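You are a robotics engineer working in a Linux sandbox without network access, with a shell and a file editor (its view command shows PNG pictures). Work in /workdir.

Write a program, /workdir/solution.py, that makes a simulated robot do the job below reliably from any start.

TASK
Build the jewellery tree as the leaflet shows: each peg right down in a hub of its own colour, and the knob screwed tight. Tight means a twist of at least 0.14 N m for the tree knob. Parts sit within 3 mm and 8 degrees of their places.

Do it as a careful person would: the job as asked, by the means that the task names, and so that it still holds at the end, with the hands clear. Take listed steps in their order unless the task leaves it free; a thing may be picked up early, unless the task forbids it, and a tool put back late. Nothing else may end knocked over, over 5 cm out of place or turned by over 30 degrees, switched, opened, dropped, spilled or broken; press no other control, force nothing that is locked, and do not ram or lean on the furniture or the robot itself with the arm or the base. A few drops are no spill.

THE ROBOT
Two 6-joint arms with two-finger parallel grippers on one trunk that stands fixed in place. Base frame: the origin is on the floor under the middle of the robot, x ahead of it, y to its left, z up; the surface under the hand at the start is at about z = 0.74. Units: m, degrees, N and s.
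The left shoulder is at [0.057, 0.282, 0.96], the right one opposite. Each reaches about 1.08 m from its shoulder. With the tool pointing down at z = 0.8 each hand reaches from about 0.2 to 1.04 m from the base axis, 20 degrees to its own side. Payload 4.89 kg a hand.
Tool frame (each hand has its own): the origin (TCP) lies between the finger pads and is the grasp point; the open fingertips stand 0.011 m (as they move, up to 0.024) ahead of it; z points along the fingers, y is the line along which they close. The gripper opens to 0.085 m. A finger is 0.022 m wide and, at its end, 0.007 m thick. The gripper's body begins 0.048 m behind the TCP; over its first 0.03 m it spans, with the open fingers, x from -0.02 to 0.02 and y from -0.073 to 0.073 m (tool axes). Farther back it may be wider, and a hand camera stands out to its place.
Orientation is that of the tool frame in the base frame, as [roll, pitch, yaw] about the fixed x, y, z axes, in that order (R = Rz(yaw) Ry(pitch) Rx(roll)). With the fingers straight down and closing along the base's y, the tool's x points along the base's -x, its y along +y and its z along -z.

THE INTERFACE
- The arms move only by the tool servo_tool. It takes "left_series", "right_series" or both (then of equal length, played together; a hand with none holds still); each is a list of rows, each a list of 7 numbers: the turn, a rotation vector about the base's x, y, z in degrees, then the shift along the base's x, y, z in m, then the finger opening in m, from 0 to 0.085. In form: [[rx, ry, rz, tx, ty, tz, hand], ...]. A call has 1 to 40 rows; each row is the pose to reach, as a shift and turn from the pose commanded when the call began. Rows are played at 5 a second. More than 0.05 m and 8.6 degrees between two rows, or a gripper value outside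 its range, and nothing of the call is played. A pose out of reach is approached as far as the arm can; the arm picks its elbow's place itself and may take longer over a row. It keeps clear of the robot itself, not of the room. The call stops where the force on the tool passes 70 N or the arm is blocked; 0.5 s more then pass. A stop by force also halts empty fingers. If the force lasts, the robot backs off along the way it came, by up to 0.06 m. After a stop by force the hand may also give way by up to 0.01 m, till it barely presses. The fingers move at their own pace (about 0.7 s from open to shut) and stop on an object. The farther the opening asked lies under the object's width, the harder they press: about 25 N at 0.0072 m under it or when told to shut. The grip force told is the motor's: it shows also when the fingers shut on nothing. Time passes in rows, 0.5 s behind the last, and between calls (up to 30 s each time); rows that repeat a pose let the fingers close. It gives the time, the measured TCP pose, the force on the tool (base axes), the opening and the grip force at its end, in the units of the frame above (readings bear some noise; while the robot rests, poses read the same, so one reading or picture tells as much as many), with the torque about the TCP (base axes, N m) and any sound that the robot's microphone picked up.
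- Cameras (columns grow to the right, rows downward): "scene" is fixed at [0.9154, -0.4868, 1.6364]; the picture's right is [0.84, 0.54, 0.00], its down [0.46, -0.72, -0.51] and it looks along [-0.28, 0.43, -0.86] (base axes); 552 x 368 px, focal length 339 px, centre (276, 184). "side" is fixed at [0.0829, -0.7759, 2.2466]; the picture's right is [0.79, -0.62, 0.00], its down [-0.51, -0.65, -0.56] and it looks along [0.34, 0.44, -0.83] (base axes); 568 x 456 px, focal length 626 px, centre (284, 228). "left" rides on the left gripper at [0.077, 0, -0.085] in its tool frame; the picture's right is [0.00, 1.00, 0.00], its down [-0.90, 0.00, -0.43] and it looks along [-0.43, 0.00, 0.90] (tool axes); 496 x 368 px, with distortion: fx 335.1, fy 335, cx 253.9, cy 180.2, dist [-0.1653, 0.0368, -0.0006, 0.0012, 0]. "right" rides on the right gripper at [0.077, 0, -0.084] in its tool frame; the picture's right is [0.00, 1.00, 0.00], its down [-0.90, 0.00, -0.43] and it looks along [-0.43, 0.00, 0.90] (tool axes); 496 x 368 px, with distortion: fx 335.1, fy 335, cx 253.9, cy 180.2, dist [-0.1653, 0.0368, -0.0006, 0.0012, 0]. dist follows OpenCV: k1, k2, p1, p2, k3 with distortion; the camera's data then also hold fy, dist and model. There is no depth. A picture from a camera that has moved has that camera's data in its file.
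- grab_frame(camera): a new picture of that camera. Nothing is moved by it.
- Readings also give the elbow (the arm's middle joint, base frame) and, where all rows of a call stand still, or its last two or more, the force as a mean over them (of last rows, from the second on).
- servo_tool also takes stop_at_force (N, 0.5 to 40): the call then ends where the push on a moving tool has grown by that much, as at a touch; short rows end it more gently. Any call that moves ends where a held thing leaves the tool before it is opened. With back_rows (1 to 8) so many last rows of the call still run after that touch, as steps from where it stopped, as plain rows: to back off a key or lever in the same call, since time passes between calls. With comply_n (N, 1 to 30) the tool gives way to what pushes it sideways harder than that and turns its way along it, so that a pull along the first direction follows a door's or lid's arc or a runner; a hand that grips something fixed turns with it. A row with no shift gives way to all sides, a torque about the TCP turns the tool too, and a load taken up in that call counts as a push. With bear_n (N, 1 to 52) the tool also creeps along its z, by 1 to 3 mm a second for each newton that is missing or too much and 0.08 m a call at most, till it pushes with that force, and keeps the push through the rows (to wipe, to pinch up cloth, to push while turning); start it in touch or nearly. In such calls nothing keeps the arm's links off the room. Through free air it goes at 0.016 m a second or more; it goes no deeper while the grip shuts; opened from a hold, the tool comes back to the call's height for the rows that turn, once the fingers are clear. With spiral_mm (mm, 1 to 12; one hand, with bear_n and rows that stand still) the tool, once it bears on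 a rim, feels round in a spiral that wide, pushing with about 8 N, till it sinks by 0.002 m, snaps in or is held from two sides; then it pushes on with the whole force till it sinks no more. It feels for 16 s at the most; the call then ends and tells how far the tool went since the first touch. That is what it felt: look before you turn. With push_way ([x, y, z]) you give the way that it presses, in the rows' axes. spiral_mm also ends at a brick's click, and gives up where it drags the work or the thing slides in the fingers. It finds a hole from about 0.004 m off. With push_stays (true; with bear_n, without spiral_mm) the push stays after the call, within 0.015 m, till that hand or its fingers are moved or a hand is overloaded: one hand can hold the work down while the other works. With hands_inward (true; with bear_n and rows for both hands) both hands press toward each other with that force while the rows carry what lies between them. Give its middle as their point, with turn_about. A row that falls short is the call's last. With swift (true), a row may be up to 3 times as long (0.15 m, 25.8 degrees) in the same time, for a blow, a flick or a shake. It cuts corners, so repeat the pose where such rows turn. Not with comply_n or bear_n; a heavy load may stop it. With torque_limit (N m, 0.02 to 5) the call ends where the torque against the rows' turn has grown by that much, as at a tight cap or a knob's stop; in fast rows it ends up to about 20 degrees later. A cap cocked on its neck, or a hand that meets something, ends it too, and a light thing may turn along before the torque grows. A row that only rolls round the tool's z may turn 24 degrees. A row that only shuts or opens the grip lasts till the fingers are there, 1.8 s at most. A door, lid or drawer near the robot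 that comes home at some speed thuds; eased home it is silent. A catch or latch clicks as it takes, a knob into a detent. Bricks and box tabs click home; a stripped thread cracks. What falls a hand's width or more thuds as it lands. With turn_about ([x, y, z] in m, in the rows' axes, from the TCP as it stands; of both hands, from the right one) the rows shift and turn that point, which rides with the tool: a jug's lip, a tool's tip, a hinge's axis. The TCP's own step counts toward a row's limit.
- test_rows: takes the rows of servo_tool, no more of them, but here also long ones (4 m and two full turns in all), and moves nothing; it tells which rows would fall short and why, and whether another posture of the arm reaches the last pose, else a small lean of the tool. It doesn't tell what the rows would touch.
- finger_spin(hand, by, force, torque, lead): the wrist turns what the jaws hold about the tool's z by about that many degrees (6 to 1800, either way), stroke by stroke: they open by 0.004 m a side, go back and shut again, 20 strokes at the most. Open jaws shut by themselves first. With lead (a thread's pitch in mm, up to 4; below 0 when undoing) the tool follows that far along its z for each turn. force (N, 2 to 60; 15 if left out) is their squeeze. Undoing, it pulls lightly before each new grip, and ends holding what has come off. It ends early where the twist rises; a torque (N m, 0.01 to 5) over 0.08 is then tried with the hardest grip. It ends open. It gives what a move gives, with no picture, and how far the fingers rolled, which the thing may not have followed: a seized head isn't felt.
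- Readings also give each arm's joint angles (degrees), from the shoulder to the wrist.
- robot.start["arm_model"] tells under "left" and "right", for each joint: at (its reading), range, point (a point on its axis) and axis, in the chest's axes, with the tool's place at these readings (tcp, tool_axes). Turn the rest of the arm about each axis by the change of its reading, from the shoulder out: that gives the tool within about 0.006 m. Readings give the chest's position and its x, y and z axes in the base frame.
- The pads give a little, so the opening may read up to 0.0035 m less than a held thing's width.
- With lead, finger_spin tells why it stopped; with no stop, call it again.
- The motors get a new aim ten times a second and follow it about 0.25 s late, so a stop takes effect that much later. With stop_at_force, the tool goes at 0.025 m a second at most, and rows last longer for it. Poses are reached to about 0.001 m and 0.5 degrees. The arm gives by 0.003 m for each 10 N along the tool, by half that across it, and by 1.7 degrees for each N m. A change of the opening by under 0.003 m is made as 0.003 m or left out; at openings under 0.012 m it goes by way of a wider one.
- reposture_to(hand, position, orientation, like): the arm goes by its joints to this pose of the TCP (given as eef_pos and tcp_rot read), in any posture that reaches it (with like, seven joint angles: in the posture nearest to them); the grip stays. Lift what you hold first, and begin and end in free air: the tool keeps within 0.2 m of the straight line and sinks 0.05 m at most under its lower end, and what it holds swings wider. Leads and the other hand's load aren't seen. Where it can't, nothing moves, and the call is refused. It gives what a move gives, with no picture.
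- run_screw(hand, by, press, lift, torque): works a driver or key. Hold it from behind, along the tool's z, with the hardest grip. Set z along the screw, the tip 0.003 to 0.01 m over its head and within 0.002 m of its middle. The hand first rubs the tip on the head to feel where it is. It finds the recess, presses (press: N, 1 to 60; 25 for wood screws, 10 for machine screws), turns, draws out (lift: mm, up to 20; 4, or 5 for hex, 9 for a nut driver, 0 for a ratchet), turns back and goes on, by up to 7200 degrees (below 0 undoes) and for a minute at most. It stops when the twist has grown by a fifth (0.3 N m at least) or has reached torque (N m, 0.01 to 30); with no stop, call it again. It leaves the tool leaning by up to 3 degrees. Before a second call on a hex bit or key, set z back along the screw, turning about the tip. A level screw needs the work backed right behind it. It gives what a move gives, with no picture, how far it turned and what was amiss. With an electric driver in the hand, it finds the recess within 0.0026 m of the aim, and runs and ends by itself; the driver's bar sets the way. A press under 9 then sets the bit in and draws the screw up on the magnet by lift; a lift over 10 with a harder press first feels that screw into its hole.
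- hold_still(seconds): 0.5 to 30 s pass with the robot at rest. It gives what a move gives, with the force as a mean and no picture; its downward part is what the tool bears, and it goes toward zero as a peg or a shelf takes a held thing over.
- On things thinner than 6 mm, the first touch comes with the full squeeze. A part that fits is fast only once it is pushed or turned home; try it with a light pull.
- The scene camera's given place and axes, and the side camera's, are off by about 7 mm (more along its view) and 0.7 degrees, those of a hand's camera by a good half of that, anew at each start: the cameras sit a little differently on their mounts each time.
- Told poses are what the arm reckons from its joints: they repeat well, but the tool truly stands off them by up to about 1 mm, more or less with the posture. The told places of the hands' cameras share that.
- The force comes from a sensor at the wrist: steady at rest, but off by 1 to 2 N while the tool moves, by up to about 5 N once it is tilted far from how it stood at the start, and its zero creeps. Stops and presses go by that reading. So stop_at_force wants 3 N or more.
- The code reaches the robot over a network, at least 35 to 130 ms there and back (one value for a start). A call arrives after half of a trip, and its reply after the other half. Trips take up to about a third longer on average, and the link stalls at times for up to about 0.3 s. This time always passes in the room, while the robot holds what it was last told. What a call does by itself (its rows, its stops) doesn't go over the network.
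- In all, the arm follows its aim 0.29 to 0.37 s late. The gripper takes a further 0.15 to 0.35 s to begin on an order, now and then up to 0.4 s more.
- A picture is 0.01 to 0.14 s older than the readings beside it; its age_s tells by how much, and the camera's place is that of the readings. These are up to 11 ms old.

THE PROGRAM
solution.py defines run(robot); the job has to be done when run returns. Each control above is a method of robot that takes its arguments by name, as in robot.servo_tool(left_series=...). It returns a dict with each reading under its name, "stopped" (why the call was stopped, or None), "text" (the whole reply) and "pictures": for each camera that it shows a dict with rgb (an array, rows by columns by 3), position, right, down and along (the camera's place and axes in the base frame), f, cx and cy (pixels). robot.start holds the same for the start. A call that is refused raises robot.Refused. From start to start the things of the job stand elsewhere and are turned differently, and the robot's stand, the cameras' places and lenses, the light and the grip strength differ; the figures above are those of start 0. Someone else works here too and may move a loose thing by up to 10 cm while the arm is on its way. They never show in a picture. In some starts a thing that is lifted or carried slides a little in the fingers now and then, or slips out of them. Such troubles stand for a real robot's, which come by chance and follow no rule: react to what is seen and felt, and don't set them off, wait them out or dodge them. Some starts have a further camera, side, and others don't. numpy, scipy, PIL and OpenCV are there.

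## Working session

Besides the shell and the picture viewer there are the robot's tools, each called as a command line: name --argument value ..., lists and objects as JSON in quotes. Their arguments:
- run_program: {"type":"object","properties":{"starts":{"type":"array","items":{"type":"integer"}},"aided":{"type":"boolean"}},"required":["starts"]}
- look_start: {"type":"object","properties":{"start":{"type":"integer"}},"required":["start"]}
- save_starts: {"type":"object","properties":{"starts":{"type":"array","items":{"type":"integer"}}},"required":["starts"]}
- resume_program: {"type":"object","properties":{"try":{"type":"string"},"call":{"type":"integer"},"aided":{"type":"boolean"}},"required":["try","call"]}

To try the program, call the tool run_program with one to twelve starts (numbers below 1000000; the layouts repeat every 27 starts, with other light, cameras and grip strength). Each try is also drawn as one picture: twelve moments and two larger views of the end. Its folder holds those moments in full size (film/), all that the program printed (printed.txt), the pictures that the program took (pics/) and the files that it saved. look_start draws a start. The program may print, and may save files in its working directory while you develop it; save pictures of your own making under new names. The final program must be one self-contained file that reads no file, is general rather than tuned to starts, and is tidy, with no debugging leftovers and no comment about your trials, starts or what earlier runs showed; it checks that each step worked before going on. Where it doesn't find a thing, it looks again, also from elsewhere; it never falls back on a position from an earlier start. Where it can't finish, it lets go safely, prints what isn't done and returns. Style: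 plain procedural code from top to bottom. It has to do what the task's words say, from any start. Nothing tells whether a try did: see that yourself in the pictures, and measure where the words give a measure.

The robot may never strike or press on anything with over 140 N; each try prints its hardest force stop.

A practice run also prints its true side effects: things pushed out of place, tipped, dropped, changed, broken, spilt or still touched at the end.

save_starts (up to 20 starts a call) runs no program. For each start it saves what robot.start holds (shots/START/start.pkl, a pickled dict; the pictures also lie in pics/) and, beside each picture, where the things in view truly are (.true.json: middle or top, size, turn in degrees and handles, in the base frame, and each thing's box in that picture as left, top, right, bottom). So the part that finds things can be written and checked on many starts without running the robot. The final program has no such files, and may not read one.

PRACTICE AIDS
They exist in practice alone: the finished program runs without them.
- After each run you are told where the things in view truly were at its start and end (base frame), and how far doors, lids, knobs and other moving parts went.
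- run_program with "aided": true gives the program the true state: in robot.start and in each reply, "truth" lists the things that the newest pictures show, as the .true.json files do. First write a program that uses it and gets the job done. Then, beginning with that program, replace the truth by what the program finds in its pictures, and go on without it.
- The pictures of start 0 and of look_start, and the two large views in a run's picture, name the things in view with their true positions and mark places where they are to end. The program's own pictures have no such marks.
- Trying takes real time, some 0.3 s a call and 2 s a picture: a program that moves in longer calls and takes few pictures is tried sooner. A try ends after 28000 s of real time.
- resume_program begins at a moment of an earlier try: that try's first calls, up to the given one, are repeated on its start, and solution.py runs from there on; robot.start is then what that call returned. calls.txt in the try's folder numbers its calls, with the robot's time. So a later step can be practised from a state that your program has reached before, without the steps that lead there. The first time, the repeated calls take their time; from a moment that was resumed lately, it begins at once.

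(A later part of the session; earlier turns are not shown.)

```bash
cd /workdir; grep -n "TROUBLE" runs/033_start114/log.txt | head -3; a=$(grep -n "TROUBLE" runs/033_start114/log.txt | head -1 | cut -d: -f1); sed -n "$((a-8)),$((a+16))p" runs/033_start114/log.txt | grep -v "^socket\|^register\|^square" | cut -c1-190
```

```text
71:TROUBLE no clear way for the left arm 389.8 #036
87:TROUBLE no clear way for the left arm 472.8 #045
103:TROUBLE no clear way for the left arm 555.4 #054
grip teal peg left False 0.0099 [1.31 -0.5 0.57] 22.7 [-16.89 -2.98 63.98] [0.7319 0.129 -0.6691] #030
held teal peg 3 [0.4075 0.3751 -1.099] [0.0841 0.1408 0.0862] 0.9702 #031
tree teal hub [-0.0121 -1.134 0.3932] [-0.2859 -0.2299 0.1746] 0.9034 #032
entry teal peg left 2 15 0.3115 1.49 
0.6:0.1/0 2.0:1.8/1 2.9:3.1/1 4.0:3.7/1 5.3:4.9/0 7.8:6.9/0 11.4:7.1/1 14.2:7.1/0 15.8:6.8/0 18.4:7.2/0 18.5:10.9/0 18.6:15.9/1 pressed 7.095 18.64 15.91 
step teal peg 372.8 #033
look teal peg [-0.0998 -0.6534 -0.3602] [0.048 -0.0912 -0.1136] 0.9597 #034
grip teal peg left False 0.0099 [1.01 -0.27 0.7] 23.1 [-18.95 -5.79 61.71] [0.8736 0.2671 -0.4067] #035
TROUBLE no clear way for the left arm 389.8 #036
put teal peg [-0.1634 0.337 -0.2559] [0.4 -0.4 1.8] 
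tree foot [0.4353 -0.3622 0.3791] [0.0066 0.0056 -0.0219] 0.8856 #037
tree foot [0.3474 0.3268 -0.2272] [-0.0244 0.0498 0.0013] 0.9763 #038
tree teal hub [0.4711 0.6277 -0.4419] [0.1948 0.1393 -1.021] 0.9561 #039
tier #040
survey () () #041
step teal peg 453.9 #042
look teal peg [0.7752 -0.1571 -0.4514] [0.055 -0.1045 -0.1491] 0.9596 #043
grip teal peg left False 0.0099 [0.1 -0.09 0.92] 22.7 [-18.95 -5.79 61.71] [0.8736 0.2671 -0.4067] #044
TROUBLE no clear way for the left arm 472.8 #045
```

```bash
cd /workdir && for s in 111 112 113 115 116; do echo "== $s"; grep -B6 -A5 "CAUGHT" runs/033_start$s/log.txt | grep -v "^look\|^step\|^--" | cut -c1-200; done
```

```text
== 111
grip yellow peg right False 0.0099 [0.01 -1.3 0.66] 29.1 [-17.08 -1.49 43.98] [0.7403 0.0648 -0.6691] #093
held yellow peg 3 [0.21 -0.24 -1.34] [-0.0679 0.1937 -0.0676] 0.9606 #094
tree yellow hub [0.44 1.34 1.7] [0.2981 -0.308 0.1168] 0.886 #095
entry yellow peg right 2 -5 0.2099 1.682 
1.1:-0.2/0 1.5:3.5/0 2.3:7.6/1 2.6:1.0/0 5.8:1.5/0 0.5:-0.3/0 0.2:0.1/0 anchored (1.043 1.546 -0.2815 0.1278) 
CAUGHT yellow peg #096
held yellow peg 3 [-0.2267 0.3379 -0.6491] [-0.0372 -0.2649 -0.0473] 0.9605 #097
tree yellow hub [0.3409 0.5952 0.2806] [0.3512 0.0356 -0.8014] 0.8788 #098
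entry yellow peg right 2 -17.09 0.3081 1.145 
1.2:-0.1/0 1.3:3.0/1 2.8:2.6/1 4.2:3.8/2 5.3:4.6/1 9.2:6.5/1 13.0:6.6/0 15.1:6.6/0 16.9:6.6/0 18.3:7.3/0 18.9:10.6/2 20.1:12.9/3 pressed 6.602 20.08 12.89 
== 112
grip yellow peg right False 0.0095 [-1.12 1.93 1.54] 42.7 [-17.15 -0 43.98] [0.7431 0 -0.6691] #112
held yellow peg 3 [0.6 -1 -1.57] [-0.0553 -0.186 -0.0782] 0.8699 #113
tree yellow hub [-0.4162 0.9313 0.3635] [-0.3228 0.3782 0.0712] 0.8582 #114
entry yellow peg right 3 -2.381e-06 0.2138 2.245 
1.1:0.3/0 2.1:1.9/0 2.2:3.9/0 2.5:7.7/1 1.7:0.3/0 4.7:0.4/0 -0.5:0.0/0 0.1:-0.0/0 anchored (0.339 0.4019 0.0406 -0.003623) 
CAUGHT yellow peg #115
held yellow peg 3 [0.109 -0.0316 1.161] [-0.1232 0.2957 -0.1153] 0.8464 #116
tree yellow hub [0.0383 -0.3776 -0.0959] [0.0544 -0.0445 1.043] 0.8798 #117
entry yellow peg right 3 11.93 0.3234 1.641 
0.8:-0.3/0 2.4:-0.0/0 2.5:2.8/1 4.5:4.8/1 5.1:4.8/1 8.2:7.8/0 11.4:9.4/1 13.9:9.6/1 15.6:9.3/1 17.9:9.5/1 19.8:9.5/1 20.5:12.0/2 21.4:14.4/4 22.6:15.9/5 pressed 9.646 22.64 15.93 
tree foot [0.0391 -1.047 -0.4069] [0.0776 -0.0333 -0.0004] 0.9372 #118
== 113
grip teal peg left False 0.01 [0.15 0.04 -2.49] 21.3 [-16.89 2.98 63.98] [0.7319 -0.129 -0.6691] #043
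held teal peg 3 [-0.32 1.14 -1.66] [-0.1959 -0.2159 -0.2498] 0.9294 #044
tree teal hub [1.38 1.88 -0] [0.0453 0.174 0.0538] 0.8451 #045
entry teal peg left 0 -45 0.6186 2.572 
1.0:0.0/0 1.7:2.4/0 2.0:6.3/0 2.2:8.0/1 2.1:0.0/0 5.0:0.5/0 -0.2:0.1/0 0.9:-1.0/0 anchored (0.01251 0.4657 0.09548 -1.004) 
CAUGHT teal peg #046
held teal peg 3 [0.2457 0.0544 0.0077] [-0.0241 -0.0889 -0.0295] 0.9208 #047
tree teal hub [-0.5804 -0.5754 -0.1381] [0.17 0.13 1.55] 0.8619 #048
entry teal peg left 0 -45.26 2.106 0.3867 
1.0:-0.3/0 1.4:2.5/1 3.0:3.5/1 3.9:4.4/1 4.6:5.1/1 7.5:8.7/1 11.1:9.5/1 14.4:9.1/1 16.7:9.1/2 18.1:9.2/2 18.2:12.7/2 18.4:17.0/2 pressed 9.147 18.37 17.01 
tree foot [-0.4187 -0.7379 -0.0452] [0.0766 -0.0714 -0.0021] 0.9688 #049
== 115
grip teal peg left False 0.01 [-0.04 1.66 -0.5] 39.7 [-16.4 -5.01 63.98] [0.7107 0.2173 -0.6691] #035
held teal peg 3 [-0.1755 0.135 -0.0018] [0.0238 -0.0786 0.0277] 0.972 #036
tree teal hub [-1.9 0.1 0.15] [0.2537 -0.1245 0.0217] 0.8878 #037
entry teal peg left 2 8 0.3119 0.3424 
0.3:0.2/0 1.6:0.4/0 1.8:3.4/0 1.9:8.4/1 2.9:1.4/0 4.7:0.5/0 0.3:-0.3/0 0.1:-0.3/0 anchored (1.353 0.5067 -0.3468 -0.3481) 
CAUGHT teal peg #038
held teal peg 3 [-0.1614 0.1456 0.2838] [0.1206 -0.0413 0.1372] 0.952 #039
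tree teal hub [0.3906 0.0932 -0.4097] [0.1237 -0.0089 0.0336] 0.8922 #040
entry teal peg left 2 23.03 0.395 0.6189 
0.9:-0.6/0 1.8:1.1/1 1.9:3.0/1 3.5:4.5/1 3.9:5.5/1 4.9:7.1/1 7.8:11.2/2 11.5:11.9/2 13.8:12.3/1 15.8:12.5/1 18.0:12.3/1 18.6:14.0/2 18.8:17.7/1 pressed 12.29 18.79 17.65 
grip yellow peg right False 0.01 [-0.7 0.81 2.21] 40 [-17.08 -1.49 43.98] [0.7403 0.0648 -0.6691] #113
held yellow peg 3 [0.78 -1.27 -1.75] [0.1316 0.446 0.1276] 0.8428 #114
tree yellow hub [-0.7265 0.9293 -0.4317] [-0.0914 0.154 0.7825] 0.8534 #115
entry yellow peg right 1 -5 0.3751 2.968 
0.8:0.8/1 1.5:2.5/1 1.9:5.6/0 2.1:8.8/1 2.7:-0.0/1 4.8:1.0/1 0.1:0.4/0 1.1:-0.8/1 anchored (-0.03896 1.008 0.4291 -0.7634) 
CAUGHT yellow peg #116
held yellow peg 3 [-0.2746 0.2862 0.6526] [-0.0899 -0.4051 -0.1211] 0.8424 #117
tree yellow hub [-0.5955 -0.934 -0.3879] [-0.0445 0.1707 -0.2188] 0.8786 #118
entry yellow peg right 1 7.179 0.5053 1.367 
0.8:0.2/0 2.2:2.7/0 3.2:4.0/0 4.1:5.3/0 5.1:6.3/1 7.4:9.4/1 11.6:10.1/2 13.9:10.3/2 15.6:10.4/2 18.1:10.1/1 19.1:10.8/2 19.8:13.8/4 21.2:15.0/4 22.1:17.7/6 pressed 10.27 22.13 17.7 
tree foot [-0.6677 0.862 -0.0882] [0.0375 0.0473 -0.0001] 0.9517 #119
== 116
tree foot [3.42 -1 1.59] [-0.0078 0.0021 -0.0036] 0.8854 #055
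entry pink hub right 0 90 0.1151 3.156 
thread 0.01 0 False [-0.1901 -0.5023 -0.6069] [0.16 -0.03 0.35] [0 0 0] 
thread 0.021 0 False [0.068 0.906 0.8931] [2.15 2.58 2.14] [-0.1581 -0.5083 0] 
thread 0.021 0 False [-0.13 -0.216 -0.8069] [0.9 0.79 2.23] [0.3399 0.9137 0] 
thread 0.03 0 True [-0.48 -0.36 5.89] [0.24 -0.08 11.8] [0.3899 0.8557 0] 
CAUGHT pink hub #056
held pink hub 3 [3.2 1.08 2.99] [0.96 1.83 1.56] 0.8931 #057
tree foot [-0.26 -0.88 1.6] [0.0085 0.0032 0.0006] 0.9073 #058
entry pink hub right 0 0 0.1208 7.159 
thread 0.01 0 False [0.2662 -0.0563 -0.6999] [0.16 0.02 -0.48] [0 0 0] 
thread 0.021 0 False [-0.332 -0.104 0.7001] [0.09 -0.04 -0.47] [0.2982 -0.0523 0] 
```

```bash
cd /workdir && wc -l src/*.py && cat src/p4_motion.py
```

```text
  212 src/p1_geometry.py
  104 src/p2_shapes.py
  101 src/p3_arm.py
  238 src/p4_motion.py
  206 src/p5_pictures.py
  186 src/p6_finding.py
  243 src/p7_looking.py
  247 src/p8_planning.py
  327 src/p9a_actions.py
  132 src/p9b_main.py
 1996 total
# ---------------------------------------------------------------- what is known, and moving

link = {}           # the robot's interface
arms = {}           # per hand: measured pose, joints, opening and force; its camera; what it holds
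things = []         # each has a kind, a pose and a place: 'table', 'tree', or the hand that holds it
furniture = []      # solids that never move
ROOMY = 0.05        # clearances are not told apart beyond this
PARKED = dict(left=frame(pointing(0), (0.45, 0.5, 1.12)), right=frame(pointing(0), (0.45, -0.5, 1.12)))


class Trouble(Exception):
    """A step went wrong; it can be tried again after a new look."""


def the(kind):
    return next(t for t in things if t['kind'] == kind)


def loose(kind):
    return [t for t in things if t['kind'] == kind and t['place'] == 'table']


def fitted(kind):
    return [t for t in things if t['kind'] == kind and t['place'] == 'tree']


def on_tree():
    return [t for t in things if t['place'] == 'tree']


def forget(*gone):
    things[:] = [t for t in things if not any(t is g for g in gone)]


def next_part():
    """The first part in the leaflet's order that is not on the tree."""
    return next((kind for k, kind in enumerate(STEPS) if len(fitted(kind)) <= STEPS[:k].count(kind)), None)


def inside_worktop(spots):
    """How far each spot lies inside the stretch of table over which the kit was laid out."""
    return np.array([cv2.pointPolygonTest(link['worktop'], (float(x), float(y)), True) for x, y in spots])


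def twist(seen, pose, period=360):
    """By how much a thing as seen is turned about the vertical from this pose."""
    return (bearing(seen[:3, 0]) - bearing(pose[:3, 0]) + period / 2) % period - period / 2


def move_tree(part, seen):
    """Moves the whole tree so that this part of it stands as seen. Within its play, a hub turns with its pegs alone."""
    foot, centre, spin = the('foot'), part['pose'][:3, 3] * (1, 1, 0), twist(seen, part['pose'])
    for thing in on_tree():
        rides = part is foot or abs(spin) > 2 * HUB_PLAY or thing['kind'].split()[0] == part['kind'].split()[0]
        thing['pose'] = frame(turn(Z, spin * rides), (*seen[:2, 3], 0)) @ shifted(thing['pose'], -centre)
    lag = twist(seen, foot['pose'], 90)
    foot['pose'] = foot['pose'] @ frame(turn(Z, lag - np.clip(lag, -HUB_PLAY, HUB_PLAY)))


def carry_along(hand):
    held = arms[hand]['held']
    if held and held['kind'] == 'foot':
        move_tree(held, arms[hand]['pose'] @ held['in hand'])
    elif held:
        held['pose'] = arms[hand]['pose'] @ held['in hand']


def take_readings(reply):
    for hand in HANDS:
        axes = Rotation.from_euler('xyz', reply[hand + '_tcp_rot'], degrees=True).as_matrix()
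        arms[hand].update(pose=frame(axes, reply[hand + '_eef_pos']), gap=reply[hand + '_finger_gap'],
                          joints=np.delete(reply[hand + '_joint angles'], 2),
                          force=np.array(reply.get(hand + '_mean force', reply[hand + '_ft_force'])))
        carry_along(hand)


def clearance(hand, joints, gap, load=None, skip=(), parked=True):
    """For a series of joint angles: how far arm, hand and load stay from all else, with the other arm parked or not."""
    joints = np.reshape(joints, (-1, 6))
    room = np.full(len(joints), -1.0)
    reached = ~np.isnan(joints[:, 0])
    if not reached.any():
        return room
    T, limb, limb_radius = arm_pose(hand, joints[reached])
    tool = hand_beads(round(gap, 3))
    tool = np.c_[tool[:, :3], tool[:, 3] + 0.06 * (norm(tool[:, :3], axis=1) - 0.035).clip(0, 0.12)]
    if load:
        b = shape_beads(load['kind'])
        tool = np.r_[tool, np.c_[apply(load['in hand'], b[:, :3]), b[:, 3]]]
    P = np.concatenate([limb, tool[:, :3] @ T[:, :3, :3].transpose(0, 2, 1) + T[:, None, :3, 3]], 1)
    radius = np.r_[limb_radius + 0.007, tool[:, 3]]
    least = np.minimum(P[..., 2] - TABLE - radius, ROOMY).min(1)
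    least = np.minimum(least, (0.72 - np.abs(P[..., 1]) - radius).min(1))
    least = np.minimum(least, P[:, len(limb_radius):, 0].min(1) - 0.2)

    other = 'left' if hand == 'right' else 'right'
    other_tool, other_limb, other_radius = arm_pose(other, joints_for(other, PARKED[other]) if parked else arms[other]['joints'])
    coarse = radius > 0.016
    for centres, radii, mine in ((other_limb, other_radius + 0.03, coarse),
                                 (apply(other_tool[0], [[(0, 0, -0.05), (0, 0, -0.12)]]), np.full(2, 0.13), coarse),
                                 (limb[:, :12], limb_radius[:12], coarse & (np.arange(len(radius)) >= len(limb_radius)))):
        apart = norm(P[:, mine, None] - centres[:, None], axis=-1) - radius[mine, None] - radii
        least = np.minimum(least, apart.min((1, 2)))

    low, high = (P - radius[:, None]).min(1) - ROOMY, (P + radius[:, None]).max(1) + ROOMY
    obstacles = [(np.eye(4), [s], s['a'], np.abs(s['R']) @ s['half']) for s in furniture]
    obstacles += [(t['pose'], shape(t['kind']), middle(t), np.abs(t['pose'][:3, :3]) @ bounds(t['kind'])[1])
                  for t in things if t['place'] not in HANDS and not any(t is s for s in skip)]
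    for pose, solids, centre, half in obstacles:
        rows = np.flatnonzero(((centre + half > low) & (centre - half < high)).all(1))
        if len(rows):
            i, j = np.nonzero((np.abs(P[rows] - centre) - half).max(2) < radius + least[rows, None].clip(0))
            np.minimum.at(least, rows[i], distance(solids, apply(inverse(pose), P[rows[i], j])) - radius[j])
    room[reached] = least
    return room


def between(A, B, steps):
    """Poses along the straight way from A to B, without A."""
    swing = turn_of(B[:3, :3] @ A[:3, :3].T)
    return np.array([frame(turn(swing, f) @ A[:3, :3], A[:3, 3] + f * (B - A)[:3, 3])
                     for f in np.arange(1, steps + 1) / steps])


def play(hand, poses, opening=None, **limits):
    """Moves the hand through the poses. Tells whether one of the limits ended the move."""
    arm = arms[hand]
    arm['opening'] = arm['opening'] if opening is None else opening
    poses = list(poses)
    while poses:
        rows = []
        while poses and len(rows) < 40:
            swing = turn_of(poses[0][:3, :3] @ arm['pose'][:3, :3].T)
            if rows and norm(swing) > 160:
                break
            rows.append([float(v) for v in (*swing, *(poses.pop(0) - arm['pose'])[:3, 3], arm['opening'])])
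        reply = link['robot'].servo_tool(**{hand + '_series': rows}, **limits)
        take_readings(reply)
        check_hold(hand, reply)
        if reply['stopped'] and not (limits and 'as was asked' in reply['stopped']):
            raise Trouble(f'the {hand} arm stopped: {reply["stopped"]}')
        if reply['stopped']:
            return True
    return False


def check_hold(hand, reply):
    held = arms[hand]['held']
    if held and ('left the tool' in (reply['stopped'] or '') or arms[hand]['gap'] < 0.65 * WIDTH[family(held['kind'])]):
        arms[hand]['held'] = None
        if held['kind'] != 'foot':
            forget(held)
        set_fingers(hand, LOOSE_GAP[family(held['kind'])])
        raise Trouble(f'the {held["kind"]} slipped out of the {hand} hand')


def glide(hand, goal, step=0.01, rest=0, **limits):
    """A straight move."""
    start = arms[hand]['pose']
    steps = max(norm((goal - start)[:3, 3]) / step, norm(turn_of(goal[:3, :3] @ start[:3, :3].T)) / min(400 * step, 7), 1)
    return play(hand, [*between(start, goal, math.ceil(steps))] + [goal] * rest, **limits)


def settle_at(hand, goal, within):
    """A short straight move, corrected until the measured pose is the goal."""
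    for _ in range(3):
        if norm((goal - arms[hand]['pose'])[:3, 3]) > within:
            glide(hand, goal, step=0.008, rest=1)


def set_fingers(hand, opening):
    play(hand, [arms[hand]['pose']] * 2, opening)


def find_path(hand, goal):
    """The quickest clear way to a pose through a handful of stepping poses, as rows to play."""
    arm = arms[hand]
    gap = arm['gap'] if arm['held'] else arm['opening']
    rod = next((t['pose'][:3, 3] for t in things if t['kind'] == 'foot'), np.zeros(3))
    stones = [goal, PARKED[hand]]
    for end in (arm['pose'], goal):
        away = unit((apply(end, (0, 0, -0.04)) - rod) * (1, 1, 0))
        ways = [up * Z + out * away for up in (0, 0.04, 0.1, 0.18, 0.28) for out in (0, 0.06, 0.15) if up or out]
        ways += [-back * end[:3, 2] for back in (0.03, 0.08)]
        stones += [shifted(end, way) for way in ways]
        for pull in (0, 0.12, 0.25):
            spot = end[:3, 3] + pull * unit(PARKED[hand][:3, 3] - end[:3, 3])
            stones += [frame(pointing(bearing(np.cross(end[:3, 1], Z))), (*spot[:2], z)) for z in (0.95, 1.13)]
    nodes = np.r_[[arm['joints']], joints_for(hand, stones)]
    room = clearance(hand, nodes, gap, arm['held'], parked=False)
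    if room[1] < 0:
        return None
    nodes = nodes[(room > 0.012) | (np.arange(len(nodes)) < 2)]
    sweep = np.abs(nodes[:, None] - nodes[None]) @ np.radians([0.8, 0.7, 0.5, 0.3, 0.25, 0.1])
    cost, legs = sweep + 0.08, {}
    if arm['held']:
        cost += 10 * (-inside_worktop(arm_pose(hand, nodes)[0][:, :2, 3])).clip(0)
    for _ in range(250):
        length, before = dijkstra(cost, indices=0, return_predecessors=True)
        if np.isinf(length[1]):
            return None
        route = [1]
        while route[0] != 0:
            route.insert(0, before[route[0]])
        for a, b in itertools.pairwise(route):
            if (a, b) not in legs:
                joints = np.linspace(nodes[a], nodes[b], 2 + int(sweep[a, b] / 0.015))
                free, T = clearance(hand, joints, gap, arm['held'], parked=False), arm_pose(hand, joints)[0]
                near_ends = [r - 0.002 + 0.2 * norm((T - end)[:, :3, 3], axis=1) for r, end in zip(room, (arm['pose'], goal))]
                if (free < np.minimum(np.minimum(*near_ends), 0.015)).any():
                    cost[a, b] = 0
                    break
                legs[a, b] = paced(hand, joints, T, free)
        else:
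            return [T for leg in itertools.pairwise(route) for T in legs[leg]]
    return None


def paced(hand, joints, T, free):
    """Spaces the rows of a leg: slow where there is little room, and with a halt at its end."""
    step = np.clip(0.9 * np.minimum(free[1:], free[:-1]), 0.01, 0.04)
    swing = norm(turn_of(T[1:, :3, :3] @ T[:-1, :3, :3].transpose(0, 2, 1)), axis=1)
    time = np.r_[0, np.cumsum(np.maximum(norm(np.diff(T[:, :3, 3], axis=0), axis=1) / step, swing / np.minimum(300 * step, 7.5)))]
    ticks = np.r_[np.linspace(0, time[-1], math.ceil(time[-1]) + 1)[1:], time[-1]]
    return arm_pose(hand, np.stack([np.interp(ticks, time, q) for q in joints.T], 1))[0]


def travel(hand, goal):
    """A planned move. The other arm is parked first."""
    for mover, pose in [(h, PARKED[h]) for h in HANDS if h != hand] + [(hand, goal)]:
        if mover == hand or norm((arms[mover]['pose'] - pose)[:3, 3]) > 0.02:
            rows = find_path(mover, pose)
            if rows is None:
                raise Trouble(f'no clear way for the {mover} arm')
            play(mover, rows)
    link['busy'] = hand
```

```bash
cd /workdir && cat src/p9a_actions.py
```

```text
# ---------------------------------------------------------------- handling parts

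SIDE_STIFFNESS = 5000.0                                 # N/m, of the arm
ON_STUD, ON_SQUARE = 0.01, 0.021                        # under the rod's top
ROD_STOPS = (0.03, 0.08, 0.16)
HUB_SPINS = [0] * 4 + [way * spin for spin in range(5, 50, 5) for way in (1, -1)]
PROUD = 0.0018                                          # a part that stands out farther is not right down
FIRM_PUSH = 18.0                                        # more than any peg's friction in its socket
TIGHT = (0.2, 0.17)                                     # N m: the twist asked for, and the least that will do


def rest_force(hand):
    play(hand, [arms[hand]['pose']] * 3)
    return arms[hand]['force']


def let_go(hand, place, pose):
    """Opens the fingers on a part that now rests so, and draws the hand back."""
    part, arms[hand]['held'] = arms[hand]['held'], None
    part.update(place=place, pose=pose)
    set_fingers(hand, LOOSE_GAP[family(part['kind'])])
    glide(hand, backed(arms[hand]['pose'], HOVER), 0.012)


def grasp(hand, thing, own):
    """Closes in on a thing from just behind it and grips it. Tells whether it is held."""
    arm, sort, tool = arms[hand], family(thing['kind']), thing['pose'] @ own
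    glide(hand, backed(tool, 0.03), 0.015)
    blocked = glide(hand, tool, 0.005, stop_at_force=4 if sort == 'foot' else 6)
    if not blocked:
        settle_at(hand, tool, 0.0008)
        off = inverse(arm['pose']) @ tool
        set_fingers(hand, 0.0)
    note('grip', thing['kind'], hand, blocked, arm['gap'], arm['force'], link['squeeze'][hand], own[:3, 3] * 1000, own[:3, 2], save=True)
    if blocked or abs(arm['gap'] - WIDTH[sort]) > 0.004:
        print(f'No good grip on the {thing["kind"]}; looking again.')
        thing.setdefault('failed grips', []).append(tool)
        set_fingers(hand, LOOSE_GAP[sort])
        glide(hand, backed(tool, HOVER))
        return False
    slip = nudge(np.r_[off[:3, 3] * (1, 0, 1), turn_of(off[:3, :3]) * Y])
    thing.update({'place': 'tree' if sort == 'foot' else hand, 'taken by': hand, 'taken at': tool, 'in hand': slip @ inverse(own)})
    arm['held'] = thing
    return True


def pick(hand, thing, pose, own):
    """Takes a thing off the table, unless a last look shows that it has been moved. Tells whether it is held."""
    thing['pose'] = pose
    arms[hand]['opening'] = LOOSE_GAP[family(thing['kind'])]
    travel(hand, backed(pose @ own, HOVER))
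    unseen = missing(thing['kind'])
    if still_there(take_view(hand), thing) and grasp(hand, thing, own):
        glide(hand, shifted(thing['taken at'], 0.04 * Z), 0.008)
        return True
    if missing(thing['kind']) > unseen:
        print(f'The {thing["kind"]} is not where it was; looking for it.')
        survey()
    return False


def put_down(hand, tool):
    """Lowers the held part from above this pose of the tool until the table bears it, and lets go."""
    arm, part = arms[hand], arms[hand]['held']
    if not glide(hand, shifted(tool, 0.008 * Z), 0.004, rest=1, stop_at_force=6):
        glide(hand, shifted(tool, -0.002 * Z), 0.001, stop_at_force=4)
    for _ in range(30):
        if arm['force'][2] < -5 and (arm['pose'] - tool)[2, 3] > -0.008:
            play(hand, [shifted(arm['pose'], -0.002 * Z)] * 3)
    note('put', part['kind'], (arm['pose'] - tool)[:3, 3] * 1000, arm['force'])
    let_go(hand, *(('tree', part['pose']) if part['kind'] == 'foot' else ('table', tool @ part['in hand'])))


def put_back(hand):
    """Returns the held part to where it was taken. Without a way there, sets it down where it is."""
    part = arms[hand]['held']
    tool, b = part['taken at'], shape_beads(part['kind'])
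    rows = None if part['kind'] == 'foot' else find_path(hand, shifted(tool, 0.04 * Z))
    if rows:
        play(hand, rows)
    else:
        lowest = (apply(arms[hand]['pose'] @ part['in hand'], b[:, :3])[:, 2] - b[:, 3]).min()
        tool = shifted(arms[hand]['pose'], (TABLE - lowest) * Z)
    put_down(hand, tool)


def shift(take, place):
    hand, thing = take[:2]
    if pick(*take):
        tool = place @ inverse(thing['in hand'])
        travel(hand, shifted(tool, 0.04 * Z))
        put_down(hand, tool)


def fetch(kind):
    """Takes a part so that it can be brought to its place, shifting it first if need be. Gives the hand."""
    for _ in range(8):
        useful = useful_grips(kind)
        take = best_fetch(loose(kind), useful)
        if take and pick(*take):
            return take[0]
        if not take:
            move = next(filter(None, (best_shift(t, lambda t: best_fetch([t], useful)) for t in loose(kind))), None)
            if not move:
                break
            shift(*move)
    raise Trouble(f'no {kind} can be taken' if loose(kind) else f'no {kind} is in sight')


def move_foot(hand, own, site, lift):
    """Carries the foot upright by its rod, unless a last look shows that it has been moved."""
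    foot = the('foot')
    before = foot['pose']
    arms[hand]['opening'] = LOOSE_GAP['foot']
    travel(hand, backed(before @ own, HOVER))
    if measure_tree([take_view(hand)], foot) and norm((foot['pose'] - before)[:3, 3]) < 0.008:
        move_tree(foot, before)
        if grasp(hand, foot, own):
            glide(hand, shifted(before @ own, lift * Z), 0.005, rest=1)
            glide(hand, shifted(site @ own, lift * Z), 0.008, rest=2, stop_at_force=10)
            put_down(hand, shifted(arms[hand]['pose'], -lift * Z))


def line_up(hand, avoid):
    """Measures the held part and its seat from two sides and brings it to the entrance. Gives socket, spin and seat."""
    part = arms[hand]['held']
    kind, anchor = part['kind'], anchor_for(part['kind'])

    def entry():
        seat = seat_for(kind, slot, spin, anchor['pose'])
        return shifted(seat @ inverse(part['in hand']), entrance(kind, seat)), seat

    for _ in range(3):
        cost, slot, spin = best_seat(hand, kind, part['in hand'], avoid)
        if cost == np.inf:
            raise Trouble(f'the {kind} cannot reach its place as it is held')
        views = []
        for pose in sorted(sighting_poses(kind, entry()[0]), key=lambda T: norm((T - arms[hand]['pose'])[:3, 3])):
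            travel(hand, pose)
            views.append(take_view(hand))
        slid = measure_held(views, hand, trust_tilt=not avoid)
        if not measure_tree(views, the('yellow hub') if kind == 'knob' else anchor):
            find_foot(views)
            raise Trouble('the tree is not where it was')
        if slid < 0.008:
            break
    tool, seat = entry()
    travel(hand, shifted(tool, 0.012 * seat[:3, 2]))
    settle_at(hand, tool, 0.0004)
    note('entry', kind, hand, slot, spin, cost, slid * 1000)
    return slot, spin, seat


def thread(hand, seat):
    """Lowers the held part down the rod, turning a hub until it takes the square. Tells whether it came to rest on the stack."""
    arm, part, sort = arms[hand], arms[hand]['held'], family(arms[hand]['held']['kind'])
    zero, drop, aside, spin = rest_force(hand), TABLE + ROD_TOP - seat[2, 3], np.zeros(3), 0

    def tool_at(depth, spin):
        return shifted(seat @ frame(turn(Z, spin)) @ inverse(part['in hand']), aside + (drop - depth) * Z)

    def lower(depth, step, most):
        """Goes down to this depth and gives way there to the rod's push. Tells whether the way was free."""
        for _ in range(5):
            stuck = glide(hand, tool_at(depth, spin), step, rest=2, stop_at_force=most)
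            push = arm['force'] - zero
            note('thread', depth, spin, stuck, (arm['pose'] - tool_at(depth, spin))[:3, 3] * 1000, push, aside * 1000)
            aside[:2] += (arm['pose'] - tool_at(depth, spin))[:2, 3] + push[:2] / SIDE_STIFFNESS
            if stuck or push[2] > 0.7 * most:
                return False
            if norm(push[:2]) < 1.2:
                break
        return True

    if not lower(ON_STUD, 0.002, 6):
        return False
    for trial in HUB_SPINS if sort == 'hub' else [0] * 6:
        way = [tool_at(depth, trial) for depth in (0, drop / 2, drop)] + [backed(tool_at(drop, trial), HOVER)]
        if trial and strain(hand, np.array([way]), LOOSE_GAP[sort])[0] == np.inf:
            continue
        if trial != spin:
            play(hand, [tool_at(ON_STUD, s) for s in np.linspace(spin, trial, 2 + abs(trial - spin) // 3)])
        spin = trial
        if lower(ON_SQUARE, 0.001, 6):
            break
        glide(hand, tool_at(ON_STUD, spin), 0.004, rest=1)
    else:
        return False
    if not all(lower(depth, 0.005, 10) for depth in [d for d in ROD_STOPS if d < drop - 0.009] + [drop - 0.006]):
        return False
    landed = glide(hand, tool_at(drop + 0.007, spin), 0.001, stop_at_force=5)
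    note('landed', landed, (arm['pose'] - tool_at(drop, spin))[:3, 3] * 1000, arm['force'] - zero)
    if landed:
        let_go(hand, 'tree', seat)
    if landed and spin:
        move_tree(part, seat @ frame(turn(Z, spin)))
    return landed


def relieve(hand, zero):
    """Gives way until the tool bears next to nothing."""
    for _ in range(6):
        push = arms[hand]['force'] - zero
        if norm(push) < 1.5:
            return
        play(hand, [shifted(arms[hand]['pose'], push / 3500)] * 3)


def shove(hand, by, way, origin, zero):
    """A short step along a way. Gives how far past the origin the tool then is, and how hard it pushes."""
    play(hand, [shifted(arms[hand]['pose'], by * way)] * 3)
    note('', (arms[hand]['pose'] - origin)[:3, 3] @ way * 1000, (zero - arms[hand]['force']) @ way, norm(np.cross(zero - arms[hand]['force'], way)), same=True)
    return (arms[hand]['pose'] - origin)[:3, 3] @ way, (zero - arms[hand]['force']) @ way


def anchored(hand, outward, zero):
    """Whether the held peg is in its socket: drawn back a little, it still resists a step down across its axis."""
    relieve(hand, zero)
    across, origin = unit(outward * outward[2] - Z), arms[hand]['pose']
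    pushes = [shove(hand, by, way, origin, zero)[1] for by, way in ((0.002, outward), (0.005, across), (-0.005, across), (-0.002, outward))]
    note('anchored', pushes)
    return pushes[1] > 2


def press(hand, seat):
    """Pushes the held peg down its socket until it is felt to bottom. Tells whether it went in."""
    zero, outward = rest_force(hand), seat[:3, 2]
    mouth = shifted(seat @ inverse(arms[hand]['held']['in hand']), SOCKET_DEPTH * outward)
    step = functools.partial(shove, hand, way=-outward, origin=mouth, zero=zero)

    def press_on(depth, push, friction):
        while push < 24 and depth < SOCKET_DEPTH + 0.007 and (depth < SOCKET_DEPTH - 0.001 or push < friction + 5):
            depth, push = step(0.002)
        note('pressed', friction, depth * 1000, push)
        return depth > SOCKET_DEPTH - 0.003 and push > friction + 3

    depth, push = step(0.004)
    while depth < 0.0045 and push < 7.5:
        depth, push = step(0.0015)
    if depth < 0.003 and not anchored(hand, outward, zero):         # it bears on the rim
        return False
    while depth < 0.012 and push < 22:
        depth, push = step(min(0.004, 0.014 - depth))
    if push < 1.5 or not press_on(depth, push, friction=push):
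        if not anchored(hand, outward, zero):
            return False
        press_on(*step(0.002), friction=push)
    relieve(hand, zero)
    let_go(hand, 'tree', seat)
    return True


def push_home(peg):
    """Takes a peg that stands proud by its shaft and presses it down its socket."""
    take = best_fetch([peg], [(grip[4], hand, grip) for grip in GRIPS['peg'] if grip[4] is not None for hand in HANDS])
    if not take:
        raise Trouble(f'a {peg["kind"]} stands proud where no hand reaches it')
    hand, _, pose, own = take
    arms[hand]['opening'] = LOOSE_GAP['peg']
    travel(hand, backed(pose @ own, HOVER))
    if not grasp(hand, peg, own):
        return
    try:
        zero, origin, depth, push = rest_force(hand), arms[hand]['pose'], 0, 0
        while push < FIRM_PUSH and depth < peg['proud'] + 0.01:
            depth, push = shove(hand, 0.002, -pose[:3, 2], origin, zero)
        note('pushed home', peg['proud'] * 1000, depth * 1000, push)
        relieve(hand, zero)
    finally:
        if arms[hand]['held']:
            let_go(hand, 'tree', pose)


def spin_knob(hand, degrees, **torque):
    """Turns the knob stroke by stroke. Gives how far the fingers rolled, and why they stopped."""
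    reply = link['robot'].finger_spin(hand=hand, by=degrees, force=15, lead=math.copysign(1000 * THREAD_PITCH, degrees), **torque)
    take_readings(reply)
    note('spin', arms[hand]['pose'][:3, 3] * 1000, arms[hand]['force'], arms[hand]['gap'], {k: v for k, v in reply.items() if not k.startswith(('left', 'right', 'chest', 'truth', 'text', 'pictures'))})
    return abs(reply.get('fingers rolled', 0)), reply['stopped'] or ''


def tighten(hand, needed):
    """Turns the knob on, by about so many degrees, until it is tight. Tells whether it is."""
    rolled, tight = 0, False
    while not tight and rolled < needed + 2500:
        more, why = spin_knob(hand, 1800, torque=TIGHT[0] if rolled < needed + 500 else TIGHT[1])
        tight = 'rose to the torque' in why
        rolled += more if tight else max(more, 400)
    return tight and rolled > needed - 1200


def screw(hand, seat):
    """Sets the held knob on the stud and turns it tight. Where that fails, undoes it. Tells whether it is on."""
    arm, knob = arms[hand], arms[hand]['held']
    tool = seat @ inverse(knob['in hand'])
    touched = glide(hand, shifted(tool, 0.004 * Z), 0.001, stop_at_force=4)
    note('knob touch', touched, (arm['pose'] - tool)[:3, 3] * 1000, arm['force'], arm['joints'])
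    if not touched:
        return False
    knob['tight'] = tighten(hand, 360 * (arm['pose'] - tool)[2, 3] / THREAD_PITCH)
    for _ in range(0 if knob['tight'] else 5):
        spin_knob(hand, -1800)
        if abs(arm['gap'] - WIDTH['knob']) < 0.004:                 # it has come off and is held
            return False
    let_go(hand, 'tree', seat)
    return True


def mount(hand):
    """Brings the held part to its place. Where it catches, backs out and measures again."""
    part, tried = arms[hand]['held'], []
    bring_home = dict(peg=press, knob=screw).get(family(part['kind']), thread)
    for _ in range(3):
        part['slot'], spin, seat = line_up(hand, tried)
        entry, outward = arms[hand]['pose'], seat[:3, 2]
        try:
            if bring_home(hand, seat):
                return
        finally:
            if part['place'] != 'tree':
                glide(hand, shifted(arms[hand]['pose'], (0.012 + (entry - arms[hand]['pose'])[:3, 3] @ outward) * outward), 0.005)
        print(f'The {part["kind"]} caught; lining it up again.')
        note('CAUGHT', part['kind'], save=True)
        tried.append((part['slot'], spin))
    raise Trouble(f'the {part["kind"]} does not go into its place')
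```

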